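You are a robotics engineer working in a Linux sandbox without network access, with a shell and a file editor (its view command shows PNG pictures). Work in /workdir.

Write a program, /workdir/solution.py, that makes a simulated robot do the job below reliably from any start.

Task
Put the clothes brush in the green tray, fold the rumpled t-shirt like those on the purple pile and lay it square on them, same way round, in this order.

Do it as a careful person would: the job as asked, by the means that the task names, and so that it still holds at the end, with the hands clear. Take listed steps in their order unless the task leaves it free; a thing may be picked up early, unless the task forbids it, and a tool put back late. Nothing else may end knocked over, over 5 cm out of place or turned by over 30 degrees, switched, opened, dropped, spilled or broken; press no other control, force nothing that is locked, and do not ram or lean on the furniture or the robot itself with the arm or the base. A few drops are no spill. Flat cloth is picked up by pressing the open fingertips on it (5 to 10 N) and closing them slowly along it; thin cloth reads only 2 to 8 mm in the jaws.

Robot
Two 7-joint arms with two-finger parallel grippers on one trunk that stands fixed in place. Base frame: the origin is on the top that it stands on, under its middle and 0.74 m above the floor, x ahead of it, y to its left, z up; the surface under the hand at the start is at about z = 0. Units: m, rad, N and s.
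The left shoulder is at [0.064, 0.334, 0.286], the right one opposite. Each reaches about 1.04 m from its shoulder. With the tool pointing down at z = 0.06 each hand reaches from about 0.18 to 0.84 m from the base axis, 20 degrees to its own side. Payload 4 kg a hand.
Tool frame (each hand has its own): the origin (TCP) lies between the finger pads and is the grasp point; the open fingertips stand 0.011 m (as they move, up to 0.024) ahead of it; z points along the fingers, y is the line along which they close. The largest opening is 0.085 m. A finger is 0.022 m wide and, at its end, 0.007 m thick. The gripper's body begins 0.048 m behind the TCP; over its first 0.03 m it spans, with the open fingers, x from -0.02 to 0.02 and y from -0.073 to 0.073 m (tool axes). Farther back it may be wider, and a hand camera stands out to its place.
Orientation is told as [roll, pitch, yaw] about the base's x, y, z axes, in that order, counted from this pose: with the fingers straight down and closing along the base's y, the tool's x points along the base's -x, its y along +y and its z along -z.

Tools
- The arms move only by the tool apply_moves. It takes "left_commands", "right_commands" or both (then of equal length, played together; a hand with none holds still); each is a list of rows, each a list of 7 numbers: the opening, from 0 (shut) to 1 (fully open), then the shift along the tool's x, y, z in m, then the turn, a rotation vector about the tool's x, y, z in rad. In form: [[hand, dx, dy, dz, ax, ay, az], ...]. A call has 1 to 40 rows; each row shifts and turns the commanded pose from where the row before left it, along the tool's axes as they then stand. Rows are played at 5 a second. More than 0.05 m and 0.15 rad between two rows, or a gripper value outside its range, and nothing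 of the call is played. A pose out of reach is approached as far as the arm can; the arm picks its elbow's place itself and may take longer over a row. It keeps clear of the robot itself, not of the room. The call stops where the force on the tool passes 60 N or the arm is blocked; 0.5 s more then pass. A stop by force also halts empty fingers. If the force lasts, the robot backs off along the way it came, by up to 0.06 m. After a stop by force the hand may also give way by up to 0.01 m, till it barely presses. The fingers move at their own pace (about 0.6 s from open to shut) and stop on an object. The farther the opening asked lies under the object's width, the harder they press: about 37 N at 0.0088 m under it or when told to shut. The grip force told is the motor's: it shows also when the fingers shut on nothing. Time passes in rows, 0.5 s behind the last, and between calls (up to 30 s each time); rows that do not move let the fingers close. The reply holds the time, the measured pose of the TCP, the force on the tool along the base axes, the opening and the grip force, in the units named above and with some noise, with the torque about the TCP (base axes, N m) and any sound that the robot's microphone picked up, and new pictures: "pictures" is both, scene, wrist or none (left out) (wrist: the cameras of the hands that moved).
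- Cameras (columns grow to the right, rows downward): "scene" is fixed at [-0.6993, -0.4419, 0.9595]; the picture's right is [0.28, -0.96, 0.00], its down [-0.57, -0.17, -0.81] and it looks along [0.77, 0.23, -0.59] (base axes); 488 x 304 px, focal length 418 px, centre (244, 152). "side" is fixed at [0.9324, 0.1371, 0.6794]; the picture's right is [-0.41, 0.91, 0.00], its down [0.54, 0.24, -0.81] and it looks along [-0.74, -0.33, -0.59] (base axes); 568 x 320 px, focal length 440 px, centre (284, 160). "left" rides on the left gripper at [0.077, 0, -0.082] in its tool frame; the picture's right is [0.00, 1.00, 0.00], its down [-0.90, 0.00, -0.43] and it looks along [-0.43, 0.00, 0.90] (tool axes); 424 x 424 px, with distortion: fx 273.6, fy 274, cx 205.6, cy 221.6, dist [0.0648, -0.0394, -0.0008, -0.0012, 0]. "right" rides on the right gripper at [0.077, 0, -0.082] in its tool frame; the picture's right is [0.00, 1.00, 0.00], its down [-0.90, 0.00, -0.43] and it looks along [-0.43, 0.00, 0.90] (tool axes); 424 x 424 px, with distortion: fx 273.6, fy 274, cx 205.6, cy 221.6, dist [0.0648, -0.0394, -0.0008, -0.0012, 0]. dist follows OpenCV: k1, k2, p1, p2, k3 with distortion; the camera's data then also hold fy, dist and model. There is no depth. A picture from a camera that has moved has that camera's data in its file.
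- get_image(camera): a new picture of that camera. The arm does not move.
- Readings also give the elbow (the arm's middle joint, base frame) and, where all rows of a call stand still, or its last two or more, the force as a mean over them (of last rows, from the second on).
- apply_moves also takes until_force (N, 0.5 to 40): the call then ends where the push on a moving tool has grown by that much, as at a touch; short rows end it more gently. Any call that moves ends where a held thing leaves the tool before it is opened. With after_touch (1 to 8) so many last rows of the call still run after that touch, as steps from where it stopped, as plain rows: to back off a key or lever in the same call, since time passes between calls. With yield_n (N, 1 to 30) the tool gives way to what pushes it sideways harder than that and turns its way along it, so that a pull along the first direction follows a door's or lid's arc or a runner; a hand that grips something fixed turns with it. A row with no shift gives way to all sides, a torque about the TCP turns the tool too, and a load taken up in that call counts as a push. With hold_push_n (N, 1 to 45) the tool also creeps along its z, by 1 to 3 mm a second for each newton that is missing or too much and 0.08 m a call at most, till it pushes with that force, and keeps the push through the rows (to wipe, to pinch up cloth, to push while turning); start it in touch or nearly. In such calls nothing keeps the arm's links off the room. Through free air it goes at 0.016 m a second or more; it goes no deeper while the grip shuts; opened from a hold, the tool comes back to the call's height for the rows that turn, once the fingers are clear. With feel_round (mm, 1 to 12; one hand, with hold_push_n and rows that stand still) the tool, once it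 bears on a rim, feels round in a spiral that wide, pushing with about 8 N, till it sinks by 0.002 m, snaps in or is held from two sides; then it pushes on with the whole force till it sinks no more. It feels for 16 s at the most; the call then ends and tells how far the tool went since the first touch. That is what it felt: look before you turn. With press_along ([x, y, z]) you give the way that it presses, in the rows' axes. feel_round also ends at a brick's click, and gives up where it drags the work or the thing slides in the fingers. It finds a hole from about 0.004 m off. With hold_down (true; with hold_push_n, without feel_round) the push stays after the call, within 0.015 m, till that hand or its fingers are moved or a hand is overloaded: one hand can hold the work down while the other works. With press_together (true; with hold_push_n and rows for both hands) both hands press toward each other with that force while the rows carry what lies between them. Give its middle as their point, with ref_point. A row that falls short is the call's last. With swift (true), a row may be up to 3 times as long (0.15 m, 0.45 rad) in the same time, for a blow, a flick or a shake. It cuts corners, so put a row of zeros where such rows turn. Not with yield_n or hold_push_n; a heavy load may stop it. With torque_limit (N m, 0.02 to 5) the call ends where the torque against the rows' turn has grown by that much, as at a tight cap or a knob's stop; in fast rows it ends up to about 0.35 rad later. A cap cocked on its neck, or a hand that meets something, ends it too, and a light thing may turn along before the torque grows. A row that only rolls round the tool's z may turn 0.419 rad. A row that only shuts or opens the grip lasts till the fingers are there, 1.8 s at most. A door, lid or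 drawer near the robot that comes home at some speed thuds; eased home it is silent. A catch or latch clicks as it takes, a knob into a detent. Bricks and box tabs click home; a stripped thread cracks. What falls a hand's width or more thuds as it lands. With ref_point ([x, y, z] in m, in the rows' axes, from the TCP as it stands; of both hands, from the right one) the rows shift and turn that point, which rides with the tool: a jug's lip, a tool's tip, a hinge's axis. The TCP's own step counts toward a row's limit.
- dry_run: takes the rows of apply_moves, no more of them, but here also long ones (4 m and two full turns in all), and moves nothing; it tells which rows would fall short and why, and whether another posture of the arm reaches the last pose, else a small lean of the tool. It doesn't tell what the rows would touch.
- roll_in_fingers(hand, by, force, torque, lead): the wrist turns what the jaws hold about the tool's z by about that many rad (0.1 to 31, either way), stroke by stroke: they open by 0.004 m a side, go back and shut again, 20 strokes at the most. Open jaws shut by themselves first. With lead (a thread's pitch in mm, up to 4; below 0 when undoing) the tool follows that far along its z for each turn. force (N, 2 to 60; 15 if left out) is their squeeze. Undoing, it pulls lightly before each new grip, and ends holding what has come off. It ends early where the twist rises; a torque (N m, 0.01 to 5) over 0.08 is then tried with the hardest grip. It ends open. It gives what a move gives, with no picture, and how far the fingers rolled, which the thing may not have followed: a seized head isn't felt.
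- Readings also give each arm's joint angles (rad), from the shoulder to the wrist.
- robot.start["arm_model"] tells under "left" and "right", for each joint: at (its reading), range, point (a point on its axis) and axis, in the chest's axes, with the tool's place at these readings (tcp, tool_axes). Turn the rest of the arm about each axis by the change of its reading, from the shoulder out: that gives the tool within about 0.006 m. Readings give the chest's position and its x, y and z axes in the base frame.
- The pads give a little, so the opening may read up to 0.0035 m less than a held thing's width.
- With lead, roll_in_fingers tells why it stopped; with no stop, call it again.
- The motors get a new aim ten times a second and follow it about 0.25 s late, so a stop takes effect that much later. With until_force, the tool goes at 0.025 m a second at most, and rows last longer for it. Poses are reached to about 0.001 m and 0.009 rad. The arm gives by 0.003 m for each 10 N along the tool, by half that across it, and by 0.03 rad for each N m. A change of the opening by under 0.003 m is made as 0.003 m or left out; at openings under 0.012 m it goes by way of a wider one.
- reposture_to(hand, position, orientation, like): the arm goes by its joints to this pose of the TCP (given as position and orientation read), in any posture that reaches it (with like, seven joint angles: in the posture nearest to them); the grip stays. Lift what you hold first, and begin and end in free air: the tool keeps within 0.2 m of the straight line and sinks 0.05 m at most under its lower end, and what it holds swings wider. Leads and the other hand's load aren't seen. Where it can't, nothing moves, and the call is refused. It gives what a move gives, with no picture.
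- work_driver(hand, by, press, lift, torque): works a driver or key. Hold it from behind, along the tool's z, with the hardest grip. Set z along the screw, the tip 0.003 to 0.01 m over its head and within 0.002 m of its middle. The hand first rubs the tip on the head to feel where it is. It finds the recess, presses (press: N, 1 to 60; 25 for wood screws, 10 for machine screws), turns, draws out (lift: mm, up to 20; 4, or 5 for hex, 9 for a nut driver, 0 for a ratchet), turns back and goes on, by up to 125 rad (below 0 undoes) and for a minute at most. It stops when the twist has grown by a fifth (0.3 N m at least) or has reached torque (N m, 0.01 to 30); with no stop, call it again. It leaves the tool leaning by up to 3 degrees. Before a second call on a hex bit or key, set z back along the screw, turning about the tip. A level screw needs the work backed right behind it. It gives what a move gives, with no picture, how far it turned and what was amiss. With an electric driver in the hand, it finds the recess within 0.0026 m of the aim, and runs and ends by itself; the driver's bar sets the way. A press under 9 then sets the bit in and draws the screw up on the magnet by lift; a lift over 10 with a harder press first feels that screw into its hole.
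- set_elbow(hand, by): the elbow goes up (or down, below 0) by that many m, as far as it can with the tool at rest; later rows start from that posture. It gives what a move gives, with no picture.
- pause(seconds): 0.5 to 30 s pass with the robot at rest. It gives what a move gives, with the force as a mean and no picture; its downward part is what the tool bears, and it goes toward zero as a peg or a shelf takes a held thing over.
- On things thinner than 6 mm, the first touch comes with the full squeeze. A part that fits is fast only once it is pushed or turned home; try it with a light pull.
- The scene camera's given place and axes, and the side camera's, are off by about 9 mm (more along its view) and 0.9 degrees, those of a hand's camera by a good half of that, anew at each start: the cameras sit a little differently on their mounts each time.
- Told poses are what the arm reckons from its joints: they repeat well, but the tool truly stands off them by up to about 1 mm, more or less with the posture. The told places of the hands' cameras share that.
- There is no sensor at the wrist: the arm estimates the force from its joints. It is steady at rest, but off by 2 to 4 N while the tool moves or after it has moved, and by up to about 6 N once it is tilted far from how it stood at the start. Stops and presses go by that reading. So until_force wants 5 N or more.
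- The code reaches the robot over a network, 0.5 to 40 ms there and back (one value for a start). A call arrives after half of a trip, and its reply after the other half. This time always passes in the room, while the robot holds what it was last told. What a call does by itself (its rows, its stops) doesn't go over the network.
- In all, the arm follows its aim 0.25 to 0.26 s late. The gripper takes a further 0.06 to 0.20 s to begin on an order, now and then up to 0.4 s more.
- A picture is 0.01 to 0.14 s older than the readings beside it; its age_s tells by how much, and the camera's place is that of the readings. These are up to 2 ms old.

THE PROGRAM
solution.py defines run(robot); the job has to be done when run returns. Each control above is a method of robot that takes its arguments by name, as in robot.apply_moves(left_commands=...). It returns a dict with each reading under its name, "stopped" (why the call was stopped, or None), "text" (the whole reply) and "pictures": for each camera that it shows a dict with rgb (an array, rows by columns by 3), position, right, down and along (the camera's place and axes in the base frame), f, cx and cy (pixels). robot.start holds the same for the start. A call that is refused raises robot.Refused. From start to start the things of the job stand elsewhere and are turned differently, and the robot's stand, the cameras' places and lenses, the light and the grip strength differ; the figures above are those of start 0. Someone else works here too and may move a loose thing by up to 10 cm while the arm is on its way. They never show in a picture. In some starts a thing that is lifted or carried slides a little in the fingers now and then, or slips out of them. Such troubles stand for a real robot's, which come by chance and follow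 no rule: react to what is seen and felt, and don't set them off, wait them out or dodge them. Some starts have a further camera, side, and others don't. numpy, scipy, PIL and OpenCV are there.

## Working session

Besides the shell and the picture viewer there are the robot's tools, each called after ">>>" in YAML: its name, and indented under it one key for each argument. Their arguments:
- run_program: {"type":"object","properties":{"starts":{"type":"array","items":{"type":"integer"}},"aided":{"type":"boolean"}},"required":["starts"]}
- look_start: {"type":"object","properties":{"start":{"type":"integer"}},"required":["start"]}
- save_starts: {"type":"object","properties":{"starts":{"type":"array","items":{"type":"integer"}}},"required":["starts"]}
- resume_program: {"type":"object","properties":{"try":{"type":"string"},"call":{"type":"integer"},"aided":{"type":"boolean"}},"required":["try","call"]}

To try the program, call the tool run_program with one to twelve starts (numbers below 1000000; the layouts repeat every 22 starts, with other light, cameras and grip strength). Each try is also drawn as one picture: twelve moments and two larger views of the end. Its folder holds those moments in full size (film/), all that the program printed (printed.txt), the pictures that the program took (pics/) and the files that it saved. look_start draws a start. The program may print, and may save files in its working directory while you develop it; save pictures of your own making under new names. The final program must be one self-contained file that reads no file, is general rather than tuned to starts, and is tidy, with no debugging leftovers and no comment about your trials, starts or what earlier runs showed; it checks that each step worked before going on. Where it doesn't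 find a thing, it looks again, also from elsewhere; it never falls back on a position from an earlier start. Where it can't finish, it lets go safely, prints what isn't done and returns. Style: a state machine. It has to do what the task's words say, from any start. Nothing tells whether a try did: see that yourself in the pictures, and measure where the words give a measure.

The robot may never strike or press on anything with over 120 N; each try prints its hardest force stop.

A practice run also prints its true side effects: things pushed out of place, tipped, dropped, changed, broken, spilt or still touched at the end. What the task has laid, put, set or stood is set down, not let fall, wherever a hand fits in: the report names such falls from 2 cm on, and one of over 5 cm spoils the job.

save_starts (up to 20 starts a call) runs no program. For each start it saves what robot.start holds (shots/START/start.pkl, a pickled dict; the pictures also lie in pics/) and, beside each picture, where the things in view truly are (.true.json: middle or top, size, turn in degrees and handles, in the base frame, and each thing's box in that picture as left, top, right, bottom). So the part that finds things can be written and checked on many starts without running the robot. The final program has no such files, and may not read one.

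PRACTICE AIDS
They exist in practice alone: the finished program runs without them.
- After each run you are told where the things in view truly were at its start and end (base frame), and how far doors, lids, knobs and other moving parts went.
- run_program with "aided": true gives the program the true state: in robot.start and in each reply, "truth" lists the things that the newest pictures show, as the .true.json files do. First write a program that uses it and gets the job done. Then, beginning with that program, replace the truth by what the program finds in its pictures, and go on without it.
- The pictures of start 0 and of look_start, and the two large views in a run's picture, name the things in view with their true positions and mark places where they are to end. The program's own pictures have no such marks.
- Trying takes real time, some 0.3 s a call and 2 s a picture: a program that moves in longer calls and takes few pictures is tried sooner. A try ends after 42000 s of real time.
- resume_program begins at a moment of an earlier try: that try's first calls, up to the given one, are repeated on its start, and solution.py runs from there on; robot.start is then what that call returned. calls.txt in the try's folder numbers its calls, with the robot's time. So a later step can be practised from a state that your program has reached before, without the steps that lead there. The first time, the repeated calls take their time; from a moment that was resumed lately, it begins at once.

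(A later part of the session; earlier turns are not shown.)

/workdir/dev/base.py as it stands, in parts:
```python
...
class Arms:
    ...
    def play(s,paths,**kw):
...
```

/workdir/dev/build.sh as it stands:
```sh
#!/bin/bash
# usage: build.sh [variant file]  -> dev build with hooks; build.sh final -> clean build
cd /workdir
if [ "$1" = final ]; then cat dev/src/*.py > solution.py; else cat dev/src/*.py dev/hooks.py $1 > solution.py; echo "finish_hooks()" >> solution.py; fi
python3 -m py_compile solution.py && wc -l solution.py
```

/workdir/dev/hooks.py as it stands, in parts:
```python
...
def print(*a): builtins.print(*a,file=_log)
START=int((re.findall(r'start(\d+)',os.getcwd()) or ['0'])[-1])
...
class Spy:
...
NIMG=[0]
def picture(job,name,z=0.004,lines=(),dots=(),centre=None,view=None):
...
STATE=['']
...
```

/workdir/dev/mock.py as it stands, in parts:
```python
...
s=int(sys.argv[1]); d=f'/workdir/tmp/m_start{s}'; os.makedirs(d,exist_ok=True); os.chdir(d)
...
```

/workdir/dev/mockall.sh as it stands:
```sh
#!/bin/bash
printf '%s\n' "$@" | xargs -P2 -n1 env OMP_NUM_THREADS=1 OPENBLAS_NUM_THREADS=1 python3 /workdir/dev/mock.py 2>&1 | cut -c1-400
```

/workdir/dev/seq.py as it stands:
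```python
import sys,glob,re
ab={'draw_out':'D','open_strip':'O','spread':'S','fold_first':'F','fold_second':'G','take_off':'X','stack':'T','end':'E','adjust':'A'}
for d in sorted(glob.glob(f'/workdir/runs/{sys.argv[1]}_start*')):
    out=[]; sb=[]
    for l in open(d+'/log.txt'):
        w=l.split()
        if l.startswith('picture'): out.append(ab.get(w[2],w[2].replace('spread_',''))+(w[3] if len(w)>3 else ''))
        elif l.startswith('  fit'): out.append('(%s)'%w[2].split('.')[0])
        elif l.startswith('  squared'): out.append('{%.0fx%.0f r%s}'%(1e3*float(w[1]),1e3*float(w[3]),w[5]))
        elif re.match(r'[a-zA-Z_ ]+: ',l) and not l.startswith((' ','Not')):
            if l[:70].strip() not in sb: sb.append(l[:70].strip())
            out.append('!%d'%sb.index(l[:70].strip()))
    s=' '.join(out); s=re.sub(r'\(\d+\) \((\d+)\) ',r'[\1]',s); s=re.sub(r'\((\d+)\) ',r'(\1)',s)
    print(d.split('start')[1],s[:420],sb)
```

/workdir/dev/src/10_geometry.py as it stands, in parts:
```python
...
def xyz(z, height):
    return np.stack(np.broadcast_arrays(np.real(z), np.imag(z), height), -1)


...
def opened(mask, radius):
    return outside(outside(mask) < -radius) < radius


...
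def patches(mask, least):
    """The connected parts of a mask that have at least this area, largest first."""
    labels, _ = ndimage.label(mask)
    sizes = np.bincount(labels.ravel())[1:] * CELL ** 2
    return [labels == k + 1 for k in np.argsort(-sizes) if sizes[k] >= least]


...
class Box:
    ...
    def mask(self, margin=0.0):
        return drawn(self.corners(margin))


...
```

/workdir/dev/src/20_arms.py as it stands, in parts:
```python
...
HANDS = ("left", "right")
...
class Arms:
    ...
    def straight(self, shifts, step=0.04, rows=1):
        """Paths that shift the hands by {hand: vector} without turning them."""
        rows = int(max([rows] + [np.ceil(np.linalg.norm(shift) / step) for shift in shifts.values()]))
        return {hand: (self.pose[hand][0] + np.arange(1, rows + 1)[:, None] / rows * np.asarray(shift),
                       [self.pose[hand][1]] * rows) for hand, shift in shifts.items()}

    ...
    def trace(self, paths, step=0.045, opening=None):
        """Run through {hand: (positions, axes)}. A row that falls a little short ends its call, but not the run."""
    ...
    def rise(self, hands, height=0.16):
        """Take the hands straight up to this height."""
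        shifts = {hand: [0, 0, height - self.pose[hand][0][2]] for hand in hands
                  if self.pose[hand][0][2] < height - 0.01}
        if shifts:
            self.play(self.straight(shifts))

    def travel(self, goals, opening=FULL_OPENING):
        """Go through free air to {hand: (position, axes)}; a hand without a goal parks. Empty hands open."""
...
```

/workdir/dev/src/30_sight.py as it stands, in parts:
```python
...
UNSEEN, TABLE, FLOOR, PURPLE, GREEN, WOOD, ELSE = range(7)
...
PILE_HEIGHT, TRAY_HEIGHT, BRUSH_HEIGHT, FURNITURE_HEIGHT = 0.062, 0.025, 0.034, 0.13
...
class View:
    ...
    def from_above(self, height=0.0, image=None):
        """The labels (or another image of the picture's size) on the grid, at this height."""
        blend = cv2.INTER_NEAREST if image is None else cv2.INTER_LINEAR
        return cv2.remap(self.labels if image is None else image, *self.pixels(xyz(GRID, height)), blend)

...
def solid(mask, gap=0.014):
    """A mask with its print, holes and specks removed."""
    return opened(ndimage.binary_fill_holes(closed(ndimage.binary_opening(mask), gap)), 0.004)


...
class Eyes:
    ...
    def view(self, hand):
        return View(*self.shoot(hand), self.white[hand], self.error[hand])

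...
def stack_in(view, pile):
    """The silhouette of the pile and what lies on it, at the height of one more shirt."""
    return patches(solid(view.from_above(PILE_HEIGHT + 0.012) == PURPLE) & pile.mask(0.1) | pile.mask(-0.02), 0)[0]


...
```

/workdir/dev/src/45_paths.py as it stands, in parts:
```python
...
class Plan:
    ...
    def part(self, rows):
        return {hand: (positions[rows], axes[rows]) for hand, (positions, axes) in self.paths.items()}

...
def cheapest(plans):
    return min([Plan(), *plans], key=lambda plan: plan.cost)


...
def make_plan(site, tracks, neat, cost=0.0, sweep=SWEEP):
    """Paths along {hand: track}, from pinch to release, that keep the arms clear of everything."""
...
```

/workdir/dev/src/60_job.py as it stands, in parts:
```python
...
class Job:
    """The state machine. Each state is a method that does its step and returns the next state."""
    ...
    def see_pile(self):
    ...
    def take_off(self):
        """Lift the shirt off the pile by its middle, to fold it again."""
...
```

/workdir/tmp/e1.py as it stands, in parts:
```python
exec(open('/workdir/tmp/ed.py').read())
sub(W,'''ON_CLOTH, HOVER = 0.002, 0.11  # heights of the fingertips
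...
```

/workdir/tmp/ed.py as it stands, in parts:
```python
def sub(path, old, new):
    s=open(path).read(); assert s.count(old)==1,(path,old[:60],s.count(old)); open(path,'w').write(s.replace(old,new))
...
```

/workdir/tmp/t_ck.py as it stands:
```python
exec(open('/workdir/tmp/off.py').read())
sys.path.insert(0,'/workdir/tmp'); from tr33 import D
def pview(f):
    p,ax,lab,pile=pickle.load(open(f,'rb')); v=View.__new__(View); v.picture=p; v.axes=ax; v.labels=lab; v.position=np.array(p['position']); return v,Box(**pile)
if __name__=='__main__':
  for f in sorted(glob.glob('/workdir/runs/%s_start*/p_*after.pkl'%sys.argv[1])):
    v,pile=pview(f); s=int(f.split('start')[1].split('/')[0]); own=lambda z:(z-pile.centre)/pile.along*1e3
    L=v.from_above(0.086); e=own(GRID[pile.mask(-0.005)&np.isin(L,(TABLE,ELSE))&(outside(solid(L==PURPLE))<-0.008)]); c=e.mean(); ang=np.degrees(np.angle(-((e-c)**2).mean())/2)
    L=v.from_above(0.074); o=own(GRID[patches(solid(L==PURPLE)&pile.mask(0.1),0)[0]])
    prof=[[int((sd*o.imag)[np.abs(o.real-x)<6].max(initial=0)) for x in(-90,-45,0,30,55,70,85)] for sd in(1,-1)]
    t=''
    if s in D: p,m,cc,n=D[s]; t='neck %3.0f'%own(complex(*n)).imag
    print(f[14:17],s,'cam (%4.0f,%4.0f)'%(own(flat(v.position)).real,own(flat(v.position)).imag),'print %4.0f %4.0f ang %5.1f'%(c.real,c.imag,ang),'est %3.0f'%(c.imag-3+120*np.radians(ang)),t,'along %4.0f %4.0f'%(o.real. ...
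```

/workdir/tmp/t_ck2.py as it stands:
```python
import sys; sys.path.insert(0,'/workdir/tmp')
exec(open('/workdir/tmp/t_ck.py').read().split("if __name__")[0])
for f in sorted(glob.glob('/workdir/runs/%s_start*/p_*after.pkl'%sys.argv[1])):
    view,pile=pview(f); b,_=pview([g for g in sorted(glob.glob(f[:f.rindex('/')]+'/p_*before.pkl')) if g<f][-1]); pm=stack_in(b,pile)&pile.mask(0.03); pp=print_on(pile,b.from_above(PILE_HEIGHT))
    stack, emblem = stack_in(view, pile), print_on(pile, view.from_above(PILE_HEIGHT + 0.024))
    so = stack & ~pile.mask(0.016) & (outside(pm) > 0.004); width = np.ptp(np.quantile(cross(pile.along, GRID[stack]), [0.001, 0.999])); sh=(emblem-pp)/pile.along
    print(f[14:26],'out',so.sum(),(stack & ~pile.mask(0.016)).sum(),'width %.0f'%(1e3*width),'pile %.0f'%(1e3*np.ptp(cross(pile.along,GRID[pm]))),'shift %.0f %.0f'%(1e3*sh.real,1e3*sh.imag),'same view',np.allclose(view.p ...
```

View /workdir/tmp/a.png

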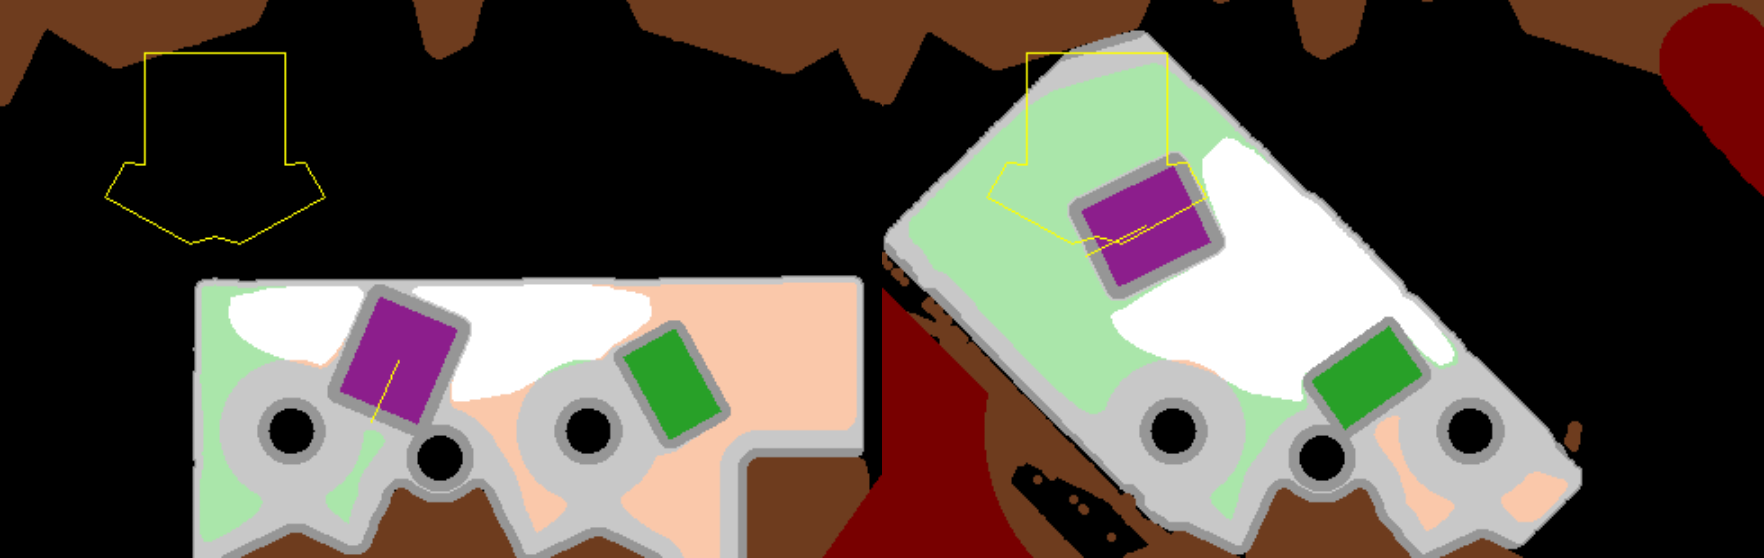

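```bash
cd /workdir && python3 tmp/t_ck.py '03[23]'; python3 tmp/t_ck2.py '03[23]'
```

```text
032 155 cam (  13, -48) print  -36    4 ang  11.3 est  25  along -120  106 [[76, 89, 97, 99, 102, 101, 86], [80, 83, 85, 86, 85, 86, 78]]
032 156 cam ( -21,  50) print  -23    3 ang   0.7 est   1  along -107  121 [[78, 81, 83, 89, 90, 89, 90], [77, 87, 93, 97, 99, 98, 96]]
032 158 cam (   6, 149) print  -33    2 ang  -6.3 est -15  along -119  115 [[87, 93, 94, 95, 93, 97, 96], [82, 90, 98, 103, 106, 106, 105]]
032 161 cam ( -47,  28) print  -28  -13 ang  -4.8 est -26  along -113  120 [[78, 79, 82, 83, 81, 82, 76], [81, 92, 100, 106, 113, 114, 113]]
032 162 cam (  55, -46) print  -24    6 ang  -9.8 est -17  along -109  125 [[76, 81, 84, 87, 89, 92, 90], [78, 85, 91, 100, 102, 103, 101]]
032 163 cam ( -27, 142) print  -15   -5 ang   8.6 est   9  along -103  115 [[84, 91, 92, 96, 91, 92, 87], [75, 81, 86, 88, 92, 92, 89]]
032 164 cam (  82, 145) print  -43    7 ang   7.8 est  20  along -131  111 [[84, 96, 109, 116, 114, 106, 101], [85, 82, 83, 83, 82, 86, 81]]
032 165 cam ( -49, -96) print  -28  -11 ang  -4.3 est -23  along -128  110 [[84, 76, 77, 78, 78, 79, 74], [93, 99, 112, 118, 118, 115, 108]]
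032 175 cam (  47, -24) print  -21   10 ang  -4.0 est  -1  along -107  132 [[82, 80, 83, 85, 88, 88, 88], [80, 85, 90, 93, 99, 101, 100]]
033 176 cam (-117, 157) print  -24   -9 ang   4.8 est  -2 neck  -4 along -112  132 [[89, 94, 96, 100, 103, 101, 102], [91, 93, 100, 101, 105, 105, 106]]
033 182 cam (  24, -67) print  -39    3 ang  -0.4 est  -1 neck  -3 along -117  106 [[81, 86, 90, 94, 97, 96, 91], [86, 86, 88, 88, 87, 88, 87]]
033 188 cam (-101, -82) print  -27    1 ang   0.7 est  -1 neck -12 along -112  112 [[79, 82, 84, 87, 88, 89, 86], [87, 89, 93, 95, 94, 94, 97]]
033 189 cam ( -48,  32) print   -9   -3 ang   0.9 est  -4 neck  -9 along -105  113 [[76, 79, 81, 82, 81, 82, 79], [74, 80, 82, 86, 87, 89, 88]]
033 190 cam ( -84, -38) print  -37    8 ang   2.2 est  10 neck  15 along -114  107 [[78, 80, 85, 89, 93, 93, 95], [88, 93, 98, 101, 103, 96, 87]]
033 191 cam (  33, -18) print  -29   -2 ang   3.6 est   2 neck  10 along -116  117 [[70, 80, 90, 93, 96, 94, 84], [86, 87, 90, 93, 94, 95, 93]]
033 192 cam (  16, 150) print  -27   -3 ang   2.4 est  -1 neck  -6 along -115  119 [[83, 94, 106, 111, 106, 99, 101], [84, 88, 93, 93, 94, 96, 94]]
033 193 cam (  19, 173) print  -23   16 ang   3.6 est  20 neck   4 along -121  118 [[92, 101, 114, 120, 115, 103, 101], [75, 79, 82, 83, 84, 81, 78]]
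033 194 cam (  32,  68) print  -31  -15 ang  -0.4 est -19 neck -42 along -115  119 [[87, 89, 90, 92, 93, 93, 90], [78, 85, 98, 100, 101, 102, 101]]
033 195 cam ( -22,  38) print  -35    3 ang   3.2 est   7 neck  -1 along -107  121 [[82, 83, 91, 95, 101, 100, 93], [77, 78, 80, 83, 87, 86, 86]]
033 196 cam ( -46, -35) print  -28   -7 ang   2.8 est  -5 neck  -9 along -116  119 [[86, 87, 92, 101, 104, 106, 97], [85, 89, 88, 90, 93, 93, 91]]
032_start155 out 0 0 width 188 pile 167 shift 5 2 same view True
032_start156 out 0 0 width 188 pile 170 shift 17 2 same view True
032_start158 out 0 0 width 202 pile 175 shift 5 -1 same view True
032_start161 out 9 9 width 196 pile 169 shift 10 -11 same view True
032_start162 out 0 0 width 193 pile 214 shift 13 1 same view True
032_start163 out 0 0 width 186 pile 200 shift 11 -12 same view True
032_start164 out 17 17 width 201 pile 181 shift 2 3 same view True
032_start165 out 32 32 width 200 pile 176 shift 21 -4 same view True
032_start175 out 2 2 width 189 pile 174 shift 17 6 same view True
033_start176 out 2 2 width 208 pile 182 shift 17 -10 same view True
033_start182 out 0 0 width 185 pile 173 shift 5 -2 same view False
033_start188 out 0 0 width 184 pile 177 shift 9 -1 same view True
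033_start189 out 0 0 width 171 pile 208 shift 24 -6 same view True
033_start190 out 0 0 width 195 pile 213 shift -0 8 same view True
033_start191 out 0 0 width 190 pile 171 shift 12 1 same view False
033_start192 out 2 2 width 205 pile 181 shift 17 -2 same view True
033_start193 out 32 32 width 202 pile 184 shift 19 -6 same view True
033_start194 out 0 0 width 194 pile 172 shift 9 -25 same view True
033_start195 out 0 0 width 186 pile 171 shift 1 -1 same view True
033_start196 out 0 0 width 199 pile 218 shift 11 -9 same view False
```

```bash
cd /workdir && grep -n "truth" dev/*.py | cut -c1-220 | head; cat tmp/ed.py; grep -n "take_off" -A22 runs/031_start123/log.txt | cut -c1-150 | head -50
```

```text
dev/base.py:8:    for t in r.get('truth') or []:
dev/exp.py:16:    for t in a.r.start['truth']:
dev/mock0.py:8:        m.start=pickle.load(open(f'/workdir/shots/{s%22}/start.pkl','rb')); m.start['truth']=json.load(open(f'/workdir/shots/{s%22}/pics/000_scene.true.json'))['things']
dev/x7.py:5:        for t in job.arms.robot.get_image(camera=cam).get('truth') or []:
def sub(path, old, new):
    s=open(path).read(); assert s.count(old)==1,(path,old[:60],s.count(old)); open(path,'w').write(s.replace(old,new))
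def cut(path, start, end, new=''):
    s=open(path).read(); i=s.index(start); j=s.index(end,i) if end else len(s); open(path,'w').write(s[:i]+new+s[j:])
G,A,V,S,W,B,P,J=['/workdir/dev/src/'+n+'.py' for n in '10_geometry 20_arms 30_sight 40_shirt 45_paths 48_brush 50_plans 60_job'.split()]
398:== take_off t 817.1
399-The shirt does not lie neatly on the pile.
400-  plan right (0.231,-0.031) -> (0.371,-0.510) lean 0.00 max 0.71 end 0.25 cost 0.94
401:picture 15 take_off 0.9
402-   t822.4 r4 repost l [0.350 0.289 0.427] dq 0.02 
403-   t826.4 r3 repost l [0.222 0.582 0.461] dq 0.02 
404-   t829.7 r3 repost r [0.409 -0.322 0.330] dq 0.14 
405-   t833.4 r3 repost r [0.231 -0.031 0.197] dq 0.04 
406-   t834.3 +0.9 r1 n1 r [0.232 -0.031 0.197] F[-1 1 2] w40.0 dq[-0.0 0.0 -0.0]  
407-   t835.3 +1.0 r1 n2 r [0.232 -0.030 0.127] F[0 0 2] w40.0 dq[-0.0 0.0 -0.0]  
408-   t837.7 +2.4 r44 n2 until r [0.232 -0.030 0.092] F[-0 -0 6] w40.3 dq[-0.0 0.0 -0.0]  stopped in row 2 (right hand): the force on the tool change
409-   t844.9 +7.2 r210 n5 r [0.231 -0.031 0.094] F[-1 -2 5] w7.1 dq[-0.0 0.0 -0.0]  
410-   t847.4 +2.5 r49 n9 swift r [0.220 -0.052 0.675] F[2 -0 2] w6.5 dq[-0.0 0.0 0.0]  
411-   t852.7 +5.3 r81 n24 swift r [0.372 -0.510 0.035] F[2 5 16] w6.5 dq[0.3 -0.5 0.4]  
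412-   t855.0 +2.3 r46 n1 r [0.371 -0.513 0.038] F[-2 0 3] w23.9 dq[0.3 -0.5 0.4]  
413-   t855.9 +0.9 r15 n2 r [0.363 -0.539 0.035] F[1 2 6] w24.5 dq[0.3 -0.5 0.4]  
414-   t857.2 +1.3 r14 n3 r [0.383 -0.542 0.144] F[-1 0 1] w24.5 dq[0.4 -0.6 0.3]  
415-== inspect t 857.2
416-   t862.1 r4 repost r [0.337 -0.288 0.560] dq 0.04 
417-   t863.3 +1.2 r1 n1 r [0.337 -0.288 0.559] F[0 2 2] w84.9 dq[0.0 -0.0 -0.0]  
418-shirt area 0.0432 box 0.297 x 0.189 print 0.0008 views 1 (0.415,-0.434)
419-== make_out t 863.3
420-  fit False 45.8
421-  fit True 27.8
422-== open_strip t 863.3
423-== draw_out t 863.3
```

```bash
cd /workdir && cat > tmp/e44.py <<'E'
exec(open('/workdir/tmp/ed.py').read())
sub(V,"""    return patches(solid(view.from_above(PILE_HEIGHT + 0.012) == PURPLE) & pile.mask(0.1) | pile.mask(-0.02), 0)[0]
""","""    purple = opened((view.from_above(PILE_HEIGHT + 0.012) == PURPLE) | pile.mask(-0.02), 0.004)
    return patches(purple & pile.mask(0.1), 0)[0]
""")
E
python3 tmp/e44.py && python3 tmp/t_ck2.py '03[23]'
```

```text
032_start155 out 0 0 width 187 pile 167 shift 5 2 same view True
032_start156 out 0 0 width 188 pile 170 shift 17 2 same view True
032_start158 out 0 0 width 201 pile 175 shift 5 -1 same view True
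032_start161 out 7 7 width 196 pile 169 shift 10 -11 same view True
032_start162 out 0 0 width 191 pile 212 shift 13 1 same view True
032_start163 out 0 0 width 187 pile 170 shift 11 -12 same view True
032_start164 out 12 12 width 199 pile 178 shift 2 3 same view True
032_start165 out 28 28 width 199 pile 176 shift 21 -4 same view True
032_start175 out 2 2 width 189 pile 175 shift 17 6 same view True
033_start176 out 0 0 width 205 pile 179 shift 17 -10 same view True
033_start182 out 0 0 width 185 pile 173 shift 5 -2 same view False
033_start188 out 0 0 width 181 pile 175 shift 9 -1 same view True
033_start189 out 0 0 width 171 pile 168 shift 24 -6 same view True
033_start190 out 0 0 width 195 pile 172 shift -0 8 same view True
033_start191 out 0 0 width 190 pile 171 shift 12 1 same view False
033_start192 out 0 0 width 201 pile 177 shift 17 -2 same view True
033_start193 out 22 22 width 198 pile 179 shift 19 -6 same view True
033_start194 out 0 0 width 194 pile 172 shift 9 -25 same view True
033_start195 out 0 0 width 185 pile 169 shift 1 -1 same view True
033_start196 out 0 0 width 193 pile 175 shift 11 -9 same view False
```

```bash
cd /workdir && cat > dev/v18.py <<'E'
Job.MAX_PINCHES=15
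def tr(job,tag):
    pile=job.site.pile
    for t in TRUTH[0]:
        if t['name']=='small t-shirt':
            f=lambda q:'(%.0f,%.0f,%.0f)'%(1e3*((complex(*q[:2])-pile.centre)/pile.along).real,1e3*((complex(*q[:2])-pile.centre)/pile.along).imag,1e3*q[2])
            print('  TRUTH',tag,'top',t.get('top_z'),'open',t.get('lies_open'),'mid',f(t['centre']),'neck',f(t['neck']),'own',*map(f,t['own_corners']),'corners',*map(f,t['corners']),{k:v for k,v in t.items() if k not in('name','centre','corners','top_z','own_corners','lies_open','neck','box')})
        elif t['name'].startswith('folded') and tag!='shirt': print('  TRUTH pile',t['centre'],t['yaw'])
TRUTH=[[]]
def get_image(s,**k): r=s.r.get_image(**k); TRUTH[0]=r.get('truth') or TRUTH[0]; return r
Spy.get_image=get_image
_see2=Job.see_shirt
def see_shirt(self): c=_see2(self); tr(self,'shirt'); return c
Job.see_shirt=see_shirt
_hal=Job.holds_all_layers; FORCED=[START%4==0]
def holds_all_layers(self):
    if FORCED[0]: FORCED[0]=False; print('  forced re-pinch'); return False
    return _hal(self)
Job.holds_all_layers=holds_all_layers
def pat(self):
    pile,arms=self.site.pile,self.arms
    spots=pile.centre+pile.along*np.array([0.04,0.012,-0.09])
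    track=np.column_stack([xyz(spots,PILE_HEIGHT+0.006),np.angle(1j*pile.along)+0*spots.real])
    plan=cheapest(make_plan(self.site,{hand:track},neat=True,sweep=0) for hand in HANDS); print('  pat plan %.1f'%plan.cost)
    arms.travel(plan.part(0),0.07)
    for k in (1,2,3):
        (hand,(p,a)),=plan.part(k).items()
        arms.trace({hand:([p+[0,0,0.04]],[a])})
        arms.play(arms.straight({hand:[0,0,-0.046]},rows=2),until_force=6)
        arms.rise([hand],p[2]+0.04)
    arms.rise([hand],0.2)
_cs2=Job.check_stack
def check_stack(self):
    _cs2(self); print('  verdict',self.to_do); tr(self,'stacked'); self.fallback=None
    pat(self); NIMG[0]+=1; self.to_do=list(self.STEPS[2:])
    _cs2(self); print('  verdict',self.to_do); tr(self,'patted'); self.fallback=None
    if START%2:
        STATE[0]='take_off'; self.take_off(); self.fallback=None; self.see_shirt(); picture(self,'off'); self.see_pile(); tr(self,'off')
    return None
Job.check_stack=check_stack
E
dev/build.sh dev/v18.py && time dev/mockall.sh 0 5
```

```text
2216 solution.py
5 t350 bad 0 D0.9 D0.9 O3.6 shsh16.4 F5.0 G0.7 T3.5 X1.0 | [] Done. neck -0.009 0.308
0 t329 bad 0 D0.6 D0.4 O1.7 hesl8.2 F4.0 G0.3 T2.0 | [] Done. neck 0.089 -0.006
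real	2m2.606s
user	3m40.767s
sys	0m13.671s
```

```bash
cd /workdir && sed -n '/== stack/,$p' tmp/m_start0/log.txt | cut -c1-150; sed -n '/== check_stack/,$p' tmp/m_start5/log.txt | grep -v '^   t'; for r in 030 031 032 033; do python3 dev/seq.py $r | awk '{n=0; for(i=2;i<=NF;i++) if($i ~ /(D|O|F|G|T|hehe|hesl|slhe|shsh|slsl)[0-9]+\.[0-9]$/) n++; printf "%d:%d%s ", $1%22, n, ($0 ~ / T[0-9]/)?"":"x"}'; echo; done
```

```text
== stack t 259.8999999999998
   t262.9 r0 repost l [0.218 -0.301 0.393] dq 0.00 
   t263.6 +0.7 r0 n1 l [0.218 -0.301 0.393] F[0 0 0] w85.0 dq[0.0 0.0 0.0]  
  pile (0.279,-0.520) -18 tray (0.266,0.166)
  plan left (0.423,-0.140) -> (0.219,-0.442) lean 0.52 max 0.92 end 0.55 cost 2.03
  plan right (0.378,-0.229) -> (0.186,-0.542) lean 0.00 max 0.20 end 0.20 cost 2.03
picture 7 stack 2.0
   t266.6 r0 repost l [0.450 -0.086 0.135] dq 0.00 
   t269.6 r0 repost r [0.378 -0.229 0.132] dq 0.00 
   t270.3 +0.7 r0 n1 l [0.450 -0.086 0.135] F[0 0 0] w52.0 dq[0.0 0.0 -0.0] r [0.378 -0.229 0.132] F[0 0 0] w52.0 dq[0.0 0.0 -0.0]  
   t271.4 +1.1 r0 n3 l [0.426 -0.135 0.055] F[0 0 0] w52.0 dq[-0.0 0.0 0.0] r [0.378 -0.229 0.052] F[0 0 0] w52.0 dq[0.0 0.0 -0.0]  
   t272.5 +1.1 r0 n3 l [0.426 -0.135 0.025] F[0 0 0] w52.0 dq[0.0 0.0 -0.0] r [0.378 -0.229 0.022] F[0 0 0] w52.0 dq[0.0 0.0 -0.0]  
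   t274.0 +1.5 r0 n5 l [0.426 -0.135 0.027] F[0 0 0] w5.0 dq[0.0 0.0 -0.0] r [0.378 -0.229 0.024] F[0 0 0] w5.0 dq[0.0 0.0 -0.0]  
  forced re-pinch
   t275.5 +1.5 r0 n5 l [0.426 -0.135 0.023] F[0 0 0] w60.0 dq[0.0 0.0 -0.0] r [0.378 -0.229 0.021] F[0 0 0] w60.0 dq[0.0 0.0 -0.0]  
   t277.0 +1.5 r0 n5 l [0.426 -0.135 0.025] F[0 0 0] w5.0 dq[0.0 0.0 -0.0] r [0.378 -0.229 0.022] F[0 0 0] w5.0 dq[0.0 0.0 -0.0]  
   t284.3 +7.3 r0 n34 l [0.219 -0.442 0.108] F[0 0 0] w5.0 dq[0.0 0.0 0.0] r [0.186 -0.542 0.105] F[0 0 0] w5.0 dq[0.0 0.0 0.0]  
   t285.0 +0.7 r0 n1 l [0.219 -0.442 0.108] F[0 0 0] w24.0 dq[0.0 0.0 0.0] r [0.186 -0.542 0.105] F[0 0 0] w24.0 dq[0.0 0.0 0.0]  
   t285.7 +0.7 r0 n1 l [0.219 -0.442 0.112] F[0 0 0] w24.0 dq[0.0 0.0 -0.0] r [0.186 -0.542 0.109] F[0 0 0] w24.0 dq[0.0 0.0 0.0]  
   t286.8 +1.1 r0 n3 l [0.254 -0.396 0.222] F[0 0 0] w24.0 dq[0.0 0.0 -0.0] r [0.207 -0.549 0.219] F[0 0 0] w24.0 dq[0.0 0.0 0.0]  
== check_stack t 286.79999999999984
   t289.8 r0 repost r [0.222 -0.582 0.460] dq 0.00 
   t292.8 r0 repost l [0.218 -0.301 0.393] dq 0.00 
   t293.5 +0.7 r0 n1 l [0.218 -0.301 0.393] F[0 0 0] w85.0 dq[0.0 0.0 0.0]  
  stack along -116 115 across -81 107 print (0.006,-0.006)
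  verdict []
  pat plan 0.7
   t296.5 r0 repost l [0.532 0.241 0.460] dq 0.00 
   t299.5 r0 repost l [0.222 0.582 0.460] dq 0.00 
   t302.5 r0 repost r [0.346 -0.542 0.201] dq 0.00 
   t303.2 +0.7 r0 n1 r [0.346 -0.542 0.201] F[0 0 0] w70.0 dq[-0.0 0.0 -0.0]  
   t304.1 +0.9 r0 n2 r [0.320 -0.534 0.131] F[0 0 0] w70.0 dq[-0.0 0.0 -0.0]  
   t305.0 +0.9 r0 n2 until r [0.320 -0.534 0.085] F[0 0 0] w70.0 dq[-0.0 0.0 -0.0]  
   t305.9 +0.9 r0 n2 r [0.320 -0.534 0.131] F[0 0 0] w70.0 dq[-0.0 0.0 -0.0]  
   t306.6 +0.7 r0 n1 r [0.293 -0.525 0.131] F[0 0 0] w70.0 dq[-0.0 0.0 -0.0]  
   t307.5 +0.9 r0 n2 until r [0.293 -0.525 0.085] F[0 0 0] w70.0 dq[-0.0 0.0 -0.0]  
   t308.4 +0.9 r0 n2 r [0.293 -0.525 0.131] F[0 0 0] w70.0 dq[-0.0 0.0 -0.0]  
   t309.5 +1.1 r0 n3 r [0.196 -0.493 0.131] F[0 0 0] w70.0 dq[-0.0 0.0 0.0]  
   t310.4 +0.9 r0 n2 until r [0.196 -0.493 0.085] F[0 0 0] w70.0 dq[-0.0 0.0 0.0]  
   t311.3 +0.9 r0 n2 r [0.196 -0.493 0.131] F[0 0 0] w70.0 dq[-0.0 0.0 0.0]  
   t312.2 +0.9 r0 n2 r [0.196 -0.493 0.200] F[0 0 0] w70.0 dq[-0.0 0.0 -0.0]  
   t315.2 r0 repost r [0.222 -0.582 0.460] dq 0.00 
   t318.2 r0 repost l [0.532 0.241 0.460] dq 0.00 
   t321.2 r0 repost l [0.218 -0.301 0.393] dq 0.00 
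   t321.9 +0.7 r0 n1 l [0.218 -0.301 0.393] F[0 0 0] w85.0 dq[0.0 0.0 0.0]  
  stack along -116 115 across -81 107 print (0.006,-0.005)
  verdict []
   t322.6 +0.7 r0 n1 l [0.218 -0.301 0.393] F[0 0 0] w60.0 dq[0.0 0.0 0.0] r [0.222 -0.582 0.460] F[0 0 0] w60.0 dq[0.0 0.0 0.0]  
   t325.6 r0 repost l [0.532 0.241 0.460] dq 0.00 
   t328.6 r0 repost l [0.222 0.582 0.460] dq 0.00 
Done.
== check_stack t 279.79999999999984
  stack along -123 107 across -84 90 print (0.002,-0.001)
  verdict []
  pat plan 0.5
  stack along -123 107 across -84 90 print (0.002,-0.001)
  verdict []
== take_off t 305.89999999999964
  plan left (0.573,0.401) -> (0.348,0.097) lean 0.10 max 0.80 end 0.24 cost 1.00
picture 9 take_off 1.0
shirt area 0.0285 box 0.290 x 0.154 print 0.0000 views 1 (0.317,0.281)
picture 10 off
  pile (0.553,0.423) 134 tray (0.205,-0.076)
Done.
0:23x 1:23x 2:15 4:9 5:16 6:23x 7:8 8:23x 9:16x 10:23x 11:8 12:23x 
13:26 14:10 15:20 16:8 17:8 18:12 19:21 20:8 21:0x 0:17 6:19 12:27x 
1:27 2:11 4:15 5:31 6:31x 7:10 8:10 9:18 10:18 11:12 12:31x 21:8 
0:7 3:0x 6:29 12:10 13:7 14:37 15:7 16:6 17:8 18:9 19:8 20:8 
```

```bash
cd /workdir && sed -i 's/Job.MAX_PINCHES=15/Job.MAX_PINCHES=16/' dev/v18.py && dev/build.sh dev/v18.py && cp -r dev/src dev/src_034
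```

```text
2216 solution.py
```

>>> run_program:
  starts: [199,200,202,203,205,206,207,208,209,211,213,219]
  aided: true

```text
start 199: the program ran to its end; ended at 537 s after 235 calls; force stops 0; side effects: none; picture: runs/034_start199/film.png
truly, at the start (base frame, m): clothes brush middle [0.241, 0.004, 0.079], turned -51.0 degrees; green tray top [0.254, 0.539, 0.004], turned -76.0 degrees; small t-shirt middle [0.262, 0.221, 0.026], its own corners (two of the hem, then the upper outer ends) [[0.278, 0.209, 0.001], [0.262, 0.274, 0.001], [0.251, 0.315, 0.005], [0.305, 0.13, 0.001]], the middle of its top edge [0.296, 0.33, 0.001], 24% lying open; folded school t-shirt middle [0.242, -0.006, 0.052], turned -63.0 degrees; folded school t-shirt middle [0.247, -0.015, 0.031], turned -61.0 degrees; folded school t-shirt middle [0.25, -0.007, 0.01], turned -64.0 degrees; green tray middle [0.254, 0.539, 0.013], turned -76.0 degrees; laundry tray middle [0.51, 0.85, 0.03], turned 0.0 degrees
truly, at the end (base frame, m): clothes brush middle [0.254, 0.539, 0.021], turned -76.0 degrees; green tray top [0.254, 0.539, 0.004], turned -76.0 degrees; small t-shirt middle [0.506, 0.168, 0.02], its own corners (two of the hem, then the upper outer ends) [[0.404, 0.248, 0.002], [0.449, 0.295, 0.016], [0.498, 0.162, 0.032], [0.439, 0.256, 0.031]], the middle of its top edge [0.554, 0.199, 0.013], 23% lying open

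start 200: the program ran to its end; ended at 934 s after 372 calls; force stops 0; side effects: none; picture: runs/034_start200/film.png
truly, at the start (base frame, m): clothes brush middle [0.223, -0.047, 0.079], turned 161.0 degrees; green tray top [0.67, -0.448, 0.004], turned 169.0 degrees; small t-shirt middle [0.483, -0.167, 0.026], its own corners (two of the hem, then the upper outer ends) [[0.465, -0.172, 0.001], [0.525, -0.2, 0.001], [0.564, -0.217, 0.005], [0.386, -0.145, 0.001]], the middle of its top edge [0.549, -0.262, 0.001], 24% lying open; green tray middle [0.67, -0.448, 0.013], turned 169.0 degrees; folded school t-shirt middle [0.218, -0.038, 0.052], turned 149.0 degrees; folded school t-shirt middle [0.212, -0.041, 0.031], turned 150.0 degrees; folded school t-shirt middle [0.215, -0.05, 0.01], turned 147.0 degrees
truly, at the end (base frame, m): clothes brush middle [0.666, -0.449, 0.021], turned -11.0 degrees; green tray top [0.67, -0.448, 0.004], turned 169.0 degrees; small t-shirt middle [0.438, -0.286, 0.006], its own corners (two of the hem, then the upper outer ends) [[0.694, -0.232, 0.012], [0.487, -0.017, 0.003], [0.275, -0.242, 0.001], [0.525, -0.5, 0.011]], the middle of its top edge [0.329, -0.409, 0.002], 85% lying open

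start 202: the program ran to its end; ended at 545 s after 230 calls; force stops 0; side effects: none; picture: runs/034_start202/film.png
truly, at the start (base frame, m): clothes brush middle [0.664, 0.391, 0.079], turned 36.0 degrees; green tray top [0.207, -0.101, 0.004], turned 48.0 degrees; small t-shirt middle [0.432, 0.203, 0.026], its own corners (two of the hem, then the upper outer ends) [[0.429, 0.221, 0.001], [0.394, 0.165, 0.001], [0.372, 0.129, 0.005], [0.467, 0.295, 0.001]], the middle of its top edge [0.33, 0.15, 0.001], 24% lying open; folded school t-shirt middle [0.674, 0.391, 0.052], turned 25.0 degrees; folded school t-shirt middle [0.68, 0.396, 0.031], turned 26.0 degrees; green tray middle [0.207, -0.101, 0.013], turned 48.0 degrees; folded school t-shirt middle [0.671, 0.397, 0.01], turned 23.0 degrees
truly, at the end (base frame, m): clothes brush middle [0.208, -0.096, 0.021], turned 47.0 degrees; green tray top [0.207, -0.101, 0.004], turned 48.0 degrees; small t-shirt middle [0.67, 0.384, 0.076], its own corners (two of the hem, then the upper outer ends) [[0.609, 0.449, 0.071], [0.661, 0.48, 0.072], [0.644, 0.425, 0.067], [0.604, 0.415, 0.087]], the middle of its top edge [0.632, 0.489, 0.064], 27% lying open

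start 203: the program ran to its end; ended at 562 s after 224 calls; force stops 0; side effects: none; picture: runs/034_start203/film.png
truly, at the start (base frame, m): clothes brush middle [0.542, 0.419, 0.079], turned 54.0 degrees; green tray top [0.203, -0.077, 0.004], turned 10.0 degrees; small t-shirt middle [0.475, 0.169, 0.026], its own corners (two of the hem, then the upper outer ends) [[0.463, 0.184, 0.001], [0.461, 0.117, 0.001], [0.46, 0.075, 0.005], [0.459, 0.267, 0.001]], the middle of its top edge [0.413, 0.072, 0.001], 24% lying open; folded school t-shirt middle [0.551, 0.422, 0.052], turned 42.0 degrees; folded school t-shirt middle [0.555, 0.43, 0.031], turned 43.0 degrees; folded school t-shirt middle [0.549, 0.431, 0.01], turned 40.0 degrees; green tray middle [0.203, -0.077, 0.013], turned 10.0 degrees
truly, at the end (base frame, m): clothes brush middle [0.206, -0.076, 0.021], turned 10.0 degrees; green tray top [0.203, -0.077, 0.004], turned 10.0 degrees; small t-shirt middle [0.365, 0.158, 0.02], its own corners (two of the hem, then the upper outer ends) [[0.395, 0.274, 0.025], [0.435, 0.286, 0.003], [0.337, 0.275, 0.024], [0.32, 0.146, 0.028]], the middle of its top edge [0.336, 0.21, 0.032], 24% lying open

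start 205: the program ran to its end; ended at 953 s after 387 calls; force stops 0; side effects: none; picture: runs/034_start205/film.png
truly, at the start (base frame, m): clothes brush middle [0.219, -0.055, 0.079], turned 130.0 degrees; green tray top [0.657, -0.485, 0.004], turned 143.0 degrees; small t-shirt middle [0.418, -0.279, 0.026], its own corners (two of the hem, then the upper outer ends) [[0.4, -0.28, 0.001], [0.453, -0.32, 0.001], [0.488, -0.344, 0.005], [0.329, -0.237, 0.001]], the middle of its top edge [0.464, -0.385, 0.001], 24% lying open; folded school t-shirt middle [0.219, -0.045, 0.052], turned 118.0 degrees; folded school t-shirt middle [0.211, -0.038, 0.031], turned 119.0 degrees; folded school t-shirt middle [0.211, -0.047, 0.01], turned 117.0 degrees; green tray middle [0.657, -0.485, 0.013], turned 143.0 degrees; laundry tray middle [0.665, -0.891, 0.03], turned -135.0 degrees
truly, at the end (base frame, m): clothes brush middle [0.66, -0.49, 0.021], turned -37.0 degrees; green tray top [0.657, -0.485, 0.004], turned 143.0 degrees; small t-shirt middle [0.434, -0.403, 0.006], its own corners (two of the hem, then the upper outer ends) [[0.25, -0.223, 0.01], [0.199, -0.524, 0.004], [0.521, -0.661, 0.003], [0.585, -0.19, 0.007]], the middle of its top edge [0.478, -0.405, 0.002], 80% lying open

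start 206: the program ran to its end; ended at 688 s after 291 calls; force stops 0; side effects: none; picture: runs/034_start206/film.png
truly, at the start (base frame, m): clothes brush middle [0.527, 0.424, 0.079], turned 27.0 degrees; green tray top [0.171, -0.115, 0.004], turned 54.0 degrees; small t-shirt middle [0.395, 0.218, 0.026], its own corners (two of the hem, then the upper outer ends) [[0.394, 0.237, 0.001], [0.355, 0.183, 0.001], [0.331, 0.148, 0.005], [0.436, 0.308, 0.001]], the middle of its top edge [0.29, 0.171, 0.001], 24% lying open; folded school t-shirt middle [0.537, 0.422, 0.052], turned 15.0 degrees; folded school t-shirt middle [0.541, 0.423, 0.031], turned 16.0 degrees; folded school t-shirt middle [0.534, 0.427, 0.01], turned 14.0 degrees; green tray middle [0.171, -0.115, 0.013], turned 54.0 degrees
truly, at the end (base frame, m): clothes brush middle [0.173, -0.107, 0.021], turned -124.0 degrees; green tray top [0.171, -0.115, 0.004], turned 54.0 degrees; small t-shirt middle [0.538, 0.419, 0.075], its own corners (two of the hem, then the upper outer ends) [[0.475, 0.483, 0.074], [0.538, 0.519, 0.068], [0.525, 0.467, 0.073], [0.525, 0.442, 0.087]], the middle of its top edge [0.532, 0.537, 0.063], 28% lying open

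start 207: the program ran to its end; ended at 797 s after 340 calls; force stops 0; side effects: none; picture: runs/034_start207/film.png
truly, at the start (base frame, m): clothes brush middle [0.57, 0.369, 0.079], turned 64.0 degrees; green tray top [0.219, -0.15, 0.004], turned 42.0 degrees; small t-shirt middle [0.418, 0.246, 0.026], its own corners (two of the hem, then the upper outer ends) [[0.413, 0.264, 0.001], [0.388, 0.202, 0.001], [0.373, 0.163, 0.005], [0.434, 0.343, 0.001]], the middle of its top edge [0.328, 0.175, 0.001], 24% lying open; folded school t-shirt middle [0.579, 0.373, 0.052], turned 52.0 degrees; folded school t-shirt middle [0.575, 0.378, 0.031], turned 53.0 degrees; green tray middle [0.219, -0.15, 0.013], turned 42.0 degrees; folded school t-shirt middle [0.568, 0.378, 0.01], turned 50.0 degrees
truly, at the end (base frame, m): clothes brush middle [0.224, -0.151, 0.021], turned 41.0 degrees; green tray top [0.219, -0.15, 0.004], turned 42.0 degrees; small t-shirt middle [0.261, 0.488, 0.015], its own corners (two of the hem, then the upper outer ends) [[0.296, 0.296, 0.002], [0.326, 0.398, 0.002], [0.221, 0.549, 0.024], [0.193, 0.337, 0.001]], the middle of its top edge [0.253, 0.52, 0.012], 34% lying open

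start 208: the program ran to its end; ended at 625 s after 250 calls; force stops 0; side effects: none; picture: runs/034_start208/film.png
truly, at the start (base frame, m): clothes brush middle [0.185, -0.535, 0.079], turned -64.0 degrees; green tray top [0.238, 0.073, 0.004], turned -50.0 degrees; small t-shirt middle [0.182, -0.176, 0.026], its own corners (two of the hem, then the upper outer ends) [[0.199, -0.182, 0.001], [0.164, -0.125, 0.001], [0.142, -0.09, 0.005], [0.249, -0.248, 0.001]], the middle of its top edge [0.179, -0.061, 0.001], 24% lying open; folded school t-shirt middle [0.183, -0.544, 0.052], turned -76.0 degrees; folded school t-shirt middle [0.189, -0.547, 0.031], turned -75.0 degrees; folded school t-shirt middle [0.193, -0.538, 0.01], turned -78.0 degrees; green tray middle [0.238, 0.073, 0.013], turned -50.0 degrees
truly, at the end (base frame, m): clothes brush middle [0.242, 0.071, 0.021], turned -50.0 degrees; green tray top [0.238, 0.073, 0.004], turned -50.0 degrees; small t-shirt middle [0.171, -0.543, 0.075], its own corners (two of the hem, then the upper outer ends) [[0.256, -0.476, 0.064], [0.26, -0.569, 0.072], [0.207, -0.472, 0.083], [0.229, -0.575, 0.078]], the middle of its top edge [0.274, -0.501, 0.064], 27% lying open; folded school t-shirt middle [0.183, -0.544, 0.052], turned -76.0 degrees; folded school t-shirt middle [0.189, -0.547, 0.031], turned -75.0 degrees

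start 209: the program ran to its end; ended at 560 s after 230 calls; force stops 0; side effects: none; picture: runs/034_start209/film.png
truly, at the start (base frame, m): clothes brush middle [0.249, -0.117, 0.079], turned 130.0 degrees; green tray top [0.722, -0.532, 0.004], turned 146.0 degrees; small t-shirt middle [0.494, -0.289, 0.026], its own corners (two of the hem, then the upper outer ends) [[0.477, -0.297, 0.001], [0.542, -0.314, 0.001], [0.583, -0.323, 0.005], [0.395, -0.284, 0.001]], the middle of its top edge [0.576, -0.37, 0.001], 24% lying open; folded school t-shirt middle [0.249, -0.107, 0.052], turned 119.0 degrees; folded school t-shirt middle [0.241, -0.1, 0.031], turned 120.0 degrees; folded school t-shirt middle [0.24, -0.109, 0.01], turned 117.0 degrees; green tray middle [0.722, -0.532, 0.013], turned 146.0 degrees; laundry tray middle [0.665, -0.891, 0.03], turned -135.0 degrees
truly, at the end (base frame, m): clothes brush middle [0.719, -0.533, 0.021], turned -32.0 degrees; green tray top [0.722, -0.532, 0.004], turned 146.0 degrees; small t-shirt middle [0.629, -0.248, 0.018], its own corners (two of the hem, then the upper outer ends) [[0.571, -0.122, 0.002], [0.523, -0.124, 0.013], [0.601, -0.291, 0.02], [0.571, -0.29, 0.014]], the middle of its top edge [0.609, -0.213, 0.017], 24% lying open

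start 211: the program ran to its end; ended at 548 s after 234 calls; force stops 0; side effects: none; picture: runs/034_start211/film.png
truly, at the start (base frame, m): clothes brush middle [0.222, -0.071, 0.079], turned 154.0 degrees; green tray top [0.742, -0.501, 0.004], turned 116.0 degrees; small t-shirt middle [0.442, -0.294, 0.026], its own corners (two of the hem, then the upper outer ends) [[0.425, -0.301, 0.001], [0.489, -0.321, 0.001], [0.529, -0.332, 0.005], [0.344, -0.285, 0.001]], the middle of its top edge [0.52, -0.378, 0.001], 24% lying open; folded school t-shirt middle [0.217, -0.062, 0.052], turned 142.0 degrees; folded school t-shirt middle [0.212, -0.066, 0.031], turned 143.0 degrees; folded school t-shirt middle [0.213, -0.073, 0.01], turned 141.0 degrees
truly, at the end (base frame, m): clothes brush middle [0.741, -0.5, 0.021], turned -64.0 degrees; green tray top [0.742, -0.501, 0.004], turned 116.0 degrees; small t-shirt middle [0.307, -0.509, 0.022], its own corners (two of the hem, then the upper outer ends) [[0.366, -0.453, 0.002], [0.385, -0.391, 0.002], [0.287, -0.497, 0.014], [0.265, -0.527, 0.012]], the middle of its top edge [0.285, -0.463, 0.005], 25% lying open

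start 213: the program ran to its end; ended at 822 s after 334 calls; force stops 0; side effects: none; picture: runs/034_start213/film.png
truly, at the start (base frame, m): clothes brush middle [0.678, 0.387, 0.079], turned 50.0 degrees; green tray top [0.209, -0.172, 0.004], turned 51.0 degrees; small t-shirt middle [0.347, 0.197, 0.026], its own corners (two of the hem, then the upper outer ends) [[0.342, 0.215, 0.001], [0.316, 0.154, 0.001], [0.299, 0.115, 0.005], [0.368, 0.294, 0.001]], the middle of its top edge [0.255, 0.129, 0.001], 24% lying open; green tray middle [0.209, -0.172, 0.013], turned 51.0 degrees; folded school t-shirt middle [0.687, 0.389, 0.052], turned 38.0 degrees; folded school t-shirt middle [0.694, 0.399, 0.031], turned 39.0 degrees; folded school t-shirt middle [0.688, 0.401, 0.01], turned 36.0 degrees
truly, at the end (base frame, m): clothes brush middle [0.212, -0.17, 0.021], turned 51.0 degrees; green tray top [0.209, -0.172, 0.004], turned 51.0 degrees; small t-shirt middle [0.41, 0.174, 0.019], its own corners (two of the hem, then the upper outer ends) [[0.468, 0.275, 0.015], [0.565, 0.286, 0.012], [0.411, 0.3, 0.01], [0.357, 0.162, 0.001]], the middle of its top edge [0.374, 0.215, 0.032], 27% lying open

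start 219: the program ran to its end; ended at 480 s after 213 calls; force stops 0; side effects: none; picture: runs/034_start219/film.png
truly, at the start (base frame, m): clothes brush middle [0.506, 0.49, 0.079], turned 63.0 degrees; green tray top [0.136, -0.151, 0.004], turned 66.0 degrees; small t-shirt middle [0.375, 0.237, 0.026], its own corners (two of the hem, then the upper outer ends) [[0.367, 0.254, 0.001], [0.351, 0.189, 0.001], [0.342, 0.148, 0.005], [0.38, 0.336, 0.001]], the middle of its top edge [0.295, 0.155, 0.001], 24% lying open; folded school t-shirt middle [0.514, 0.494, 0.052], turned 51.0 degrees; folded school t-shirt middle [0.511, 0.499, 0.031], turned 52.0 degrees; folded school t-shirt middle [0.504, 0.499, 0.01], turned 50.0 degrees; green tray middle [0.136, -0.151, 0.013], turned 66.0 degrees
truly, at the end (base frame, m): clothes brush middle [0.136, -0.148, 0.021], turned 67.0 degrees; green tray top [0.136, -0.151, 0.004], turned 66.0 degrees; small t-shirt middle [0.335, 0.038, 0.02], its own corners (two of the hem, then the upper outer ends) [[0.413, 0.145, 0.002], [0.497, 0.098, 0.012], [0.298, 0.082, 0.014], [0.26, 0.043, 0.042]], the middle of its top edge [0.323, 0.105, 0.002], 28% lying open
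```

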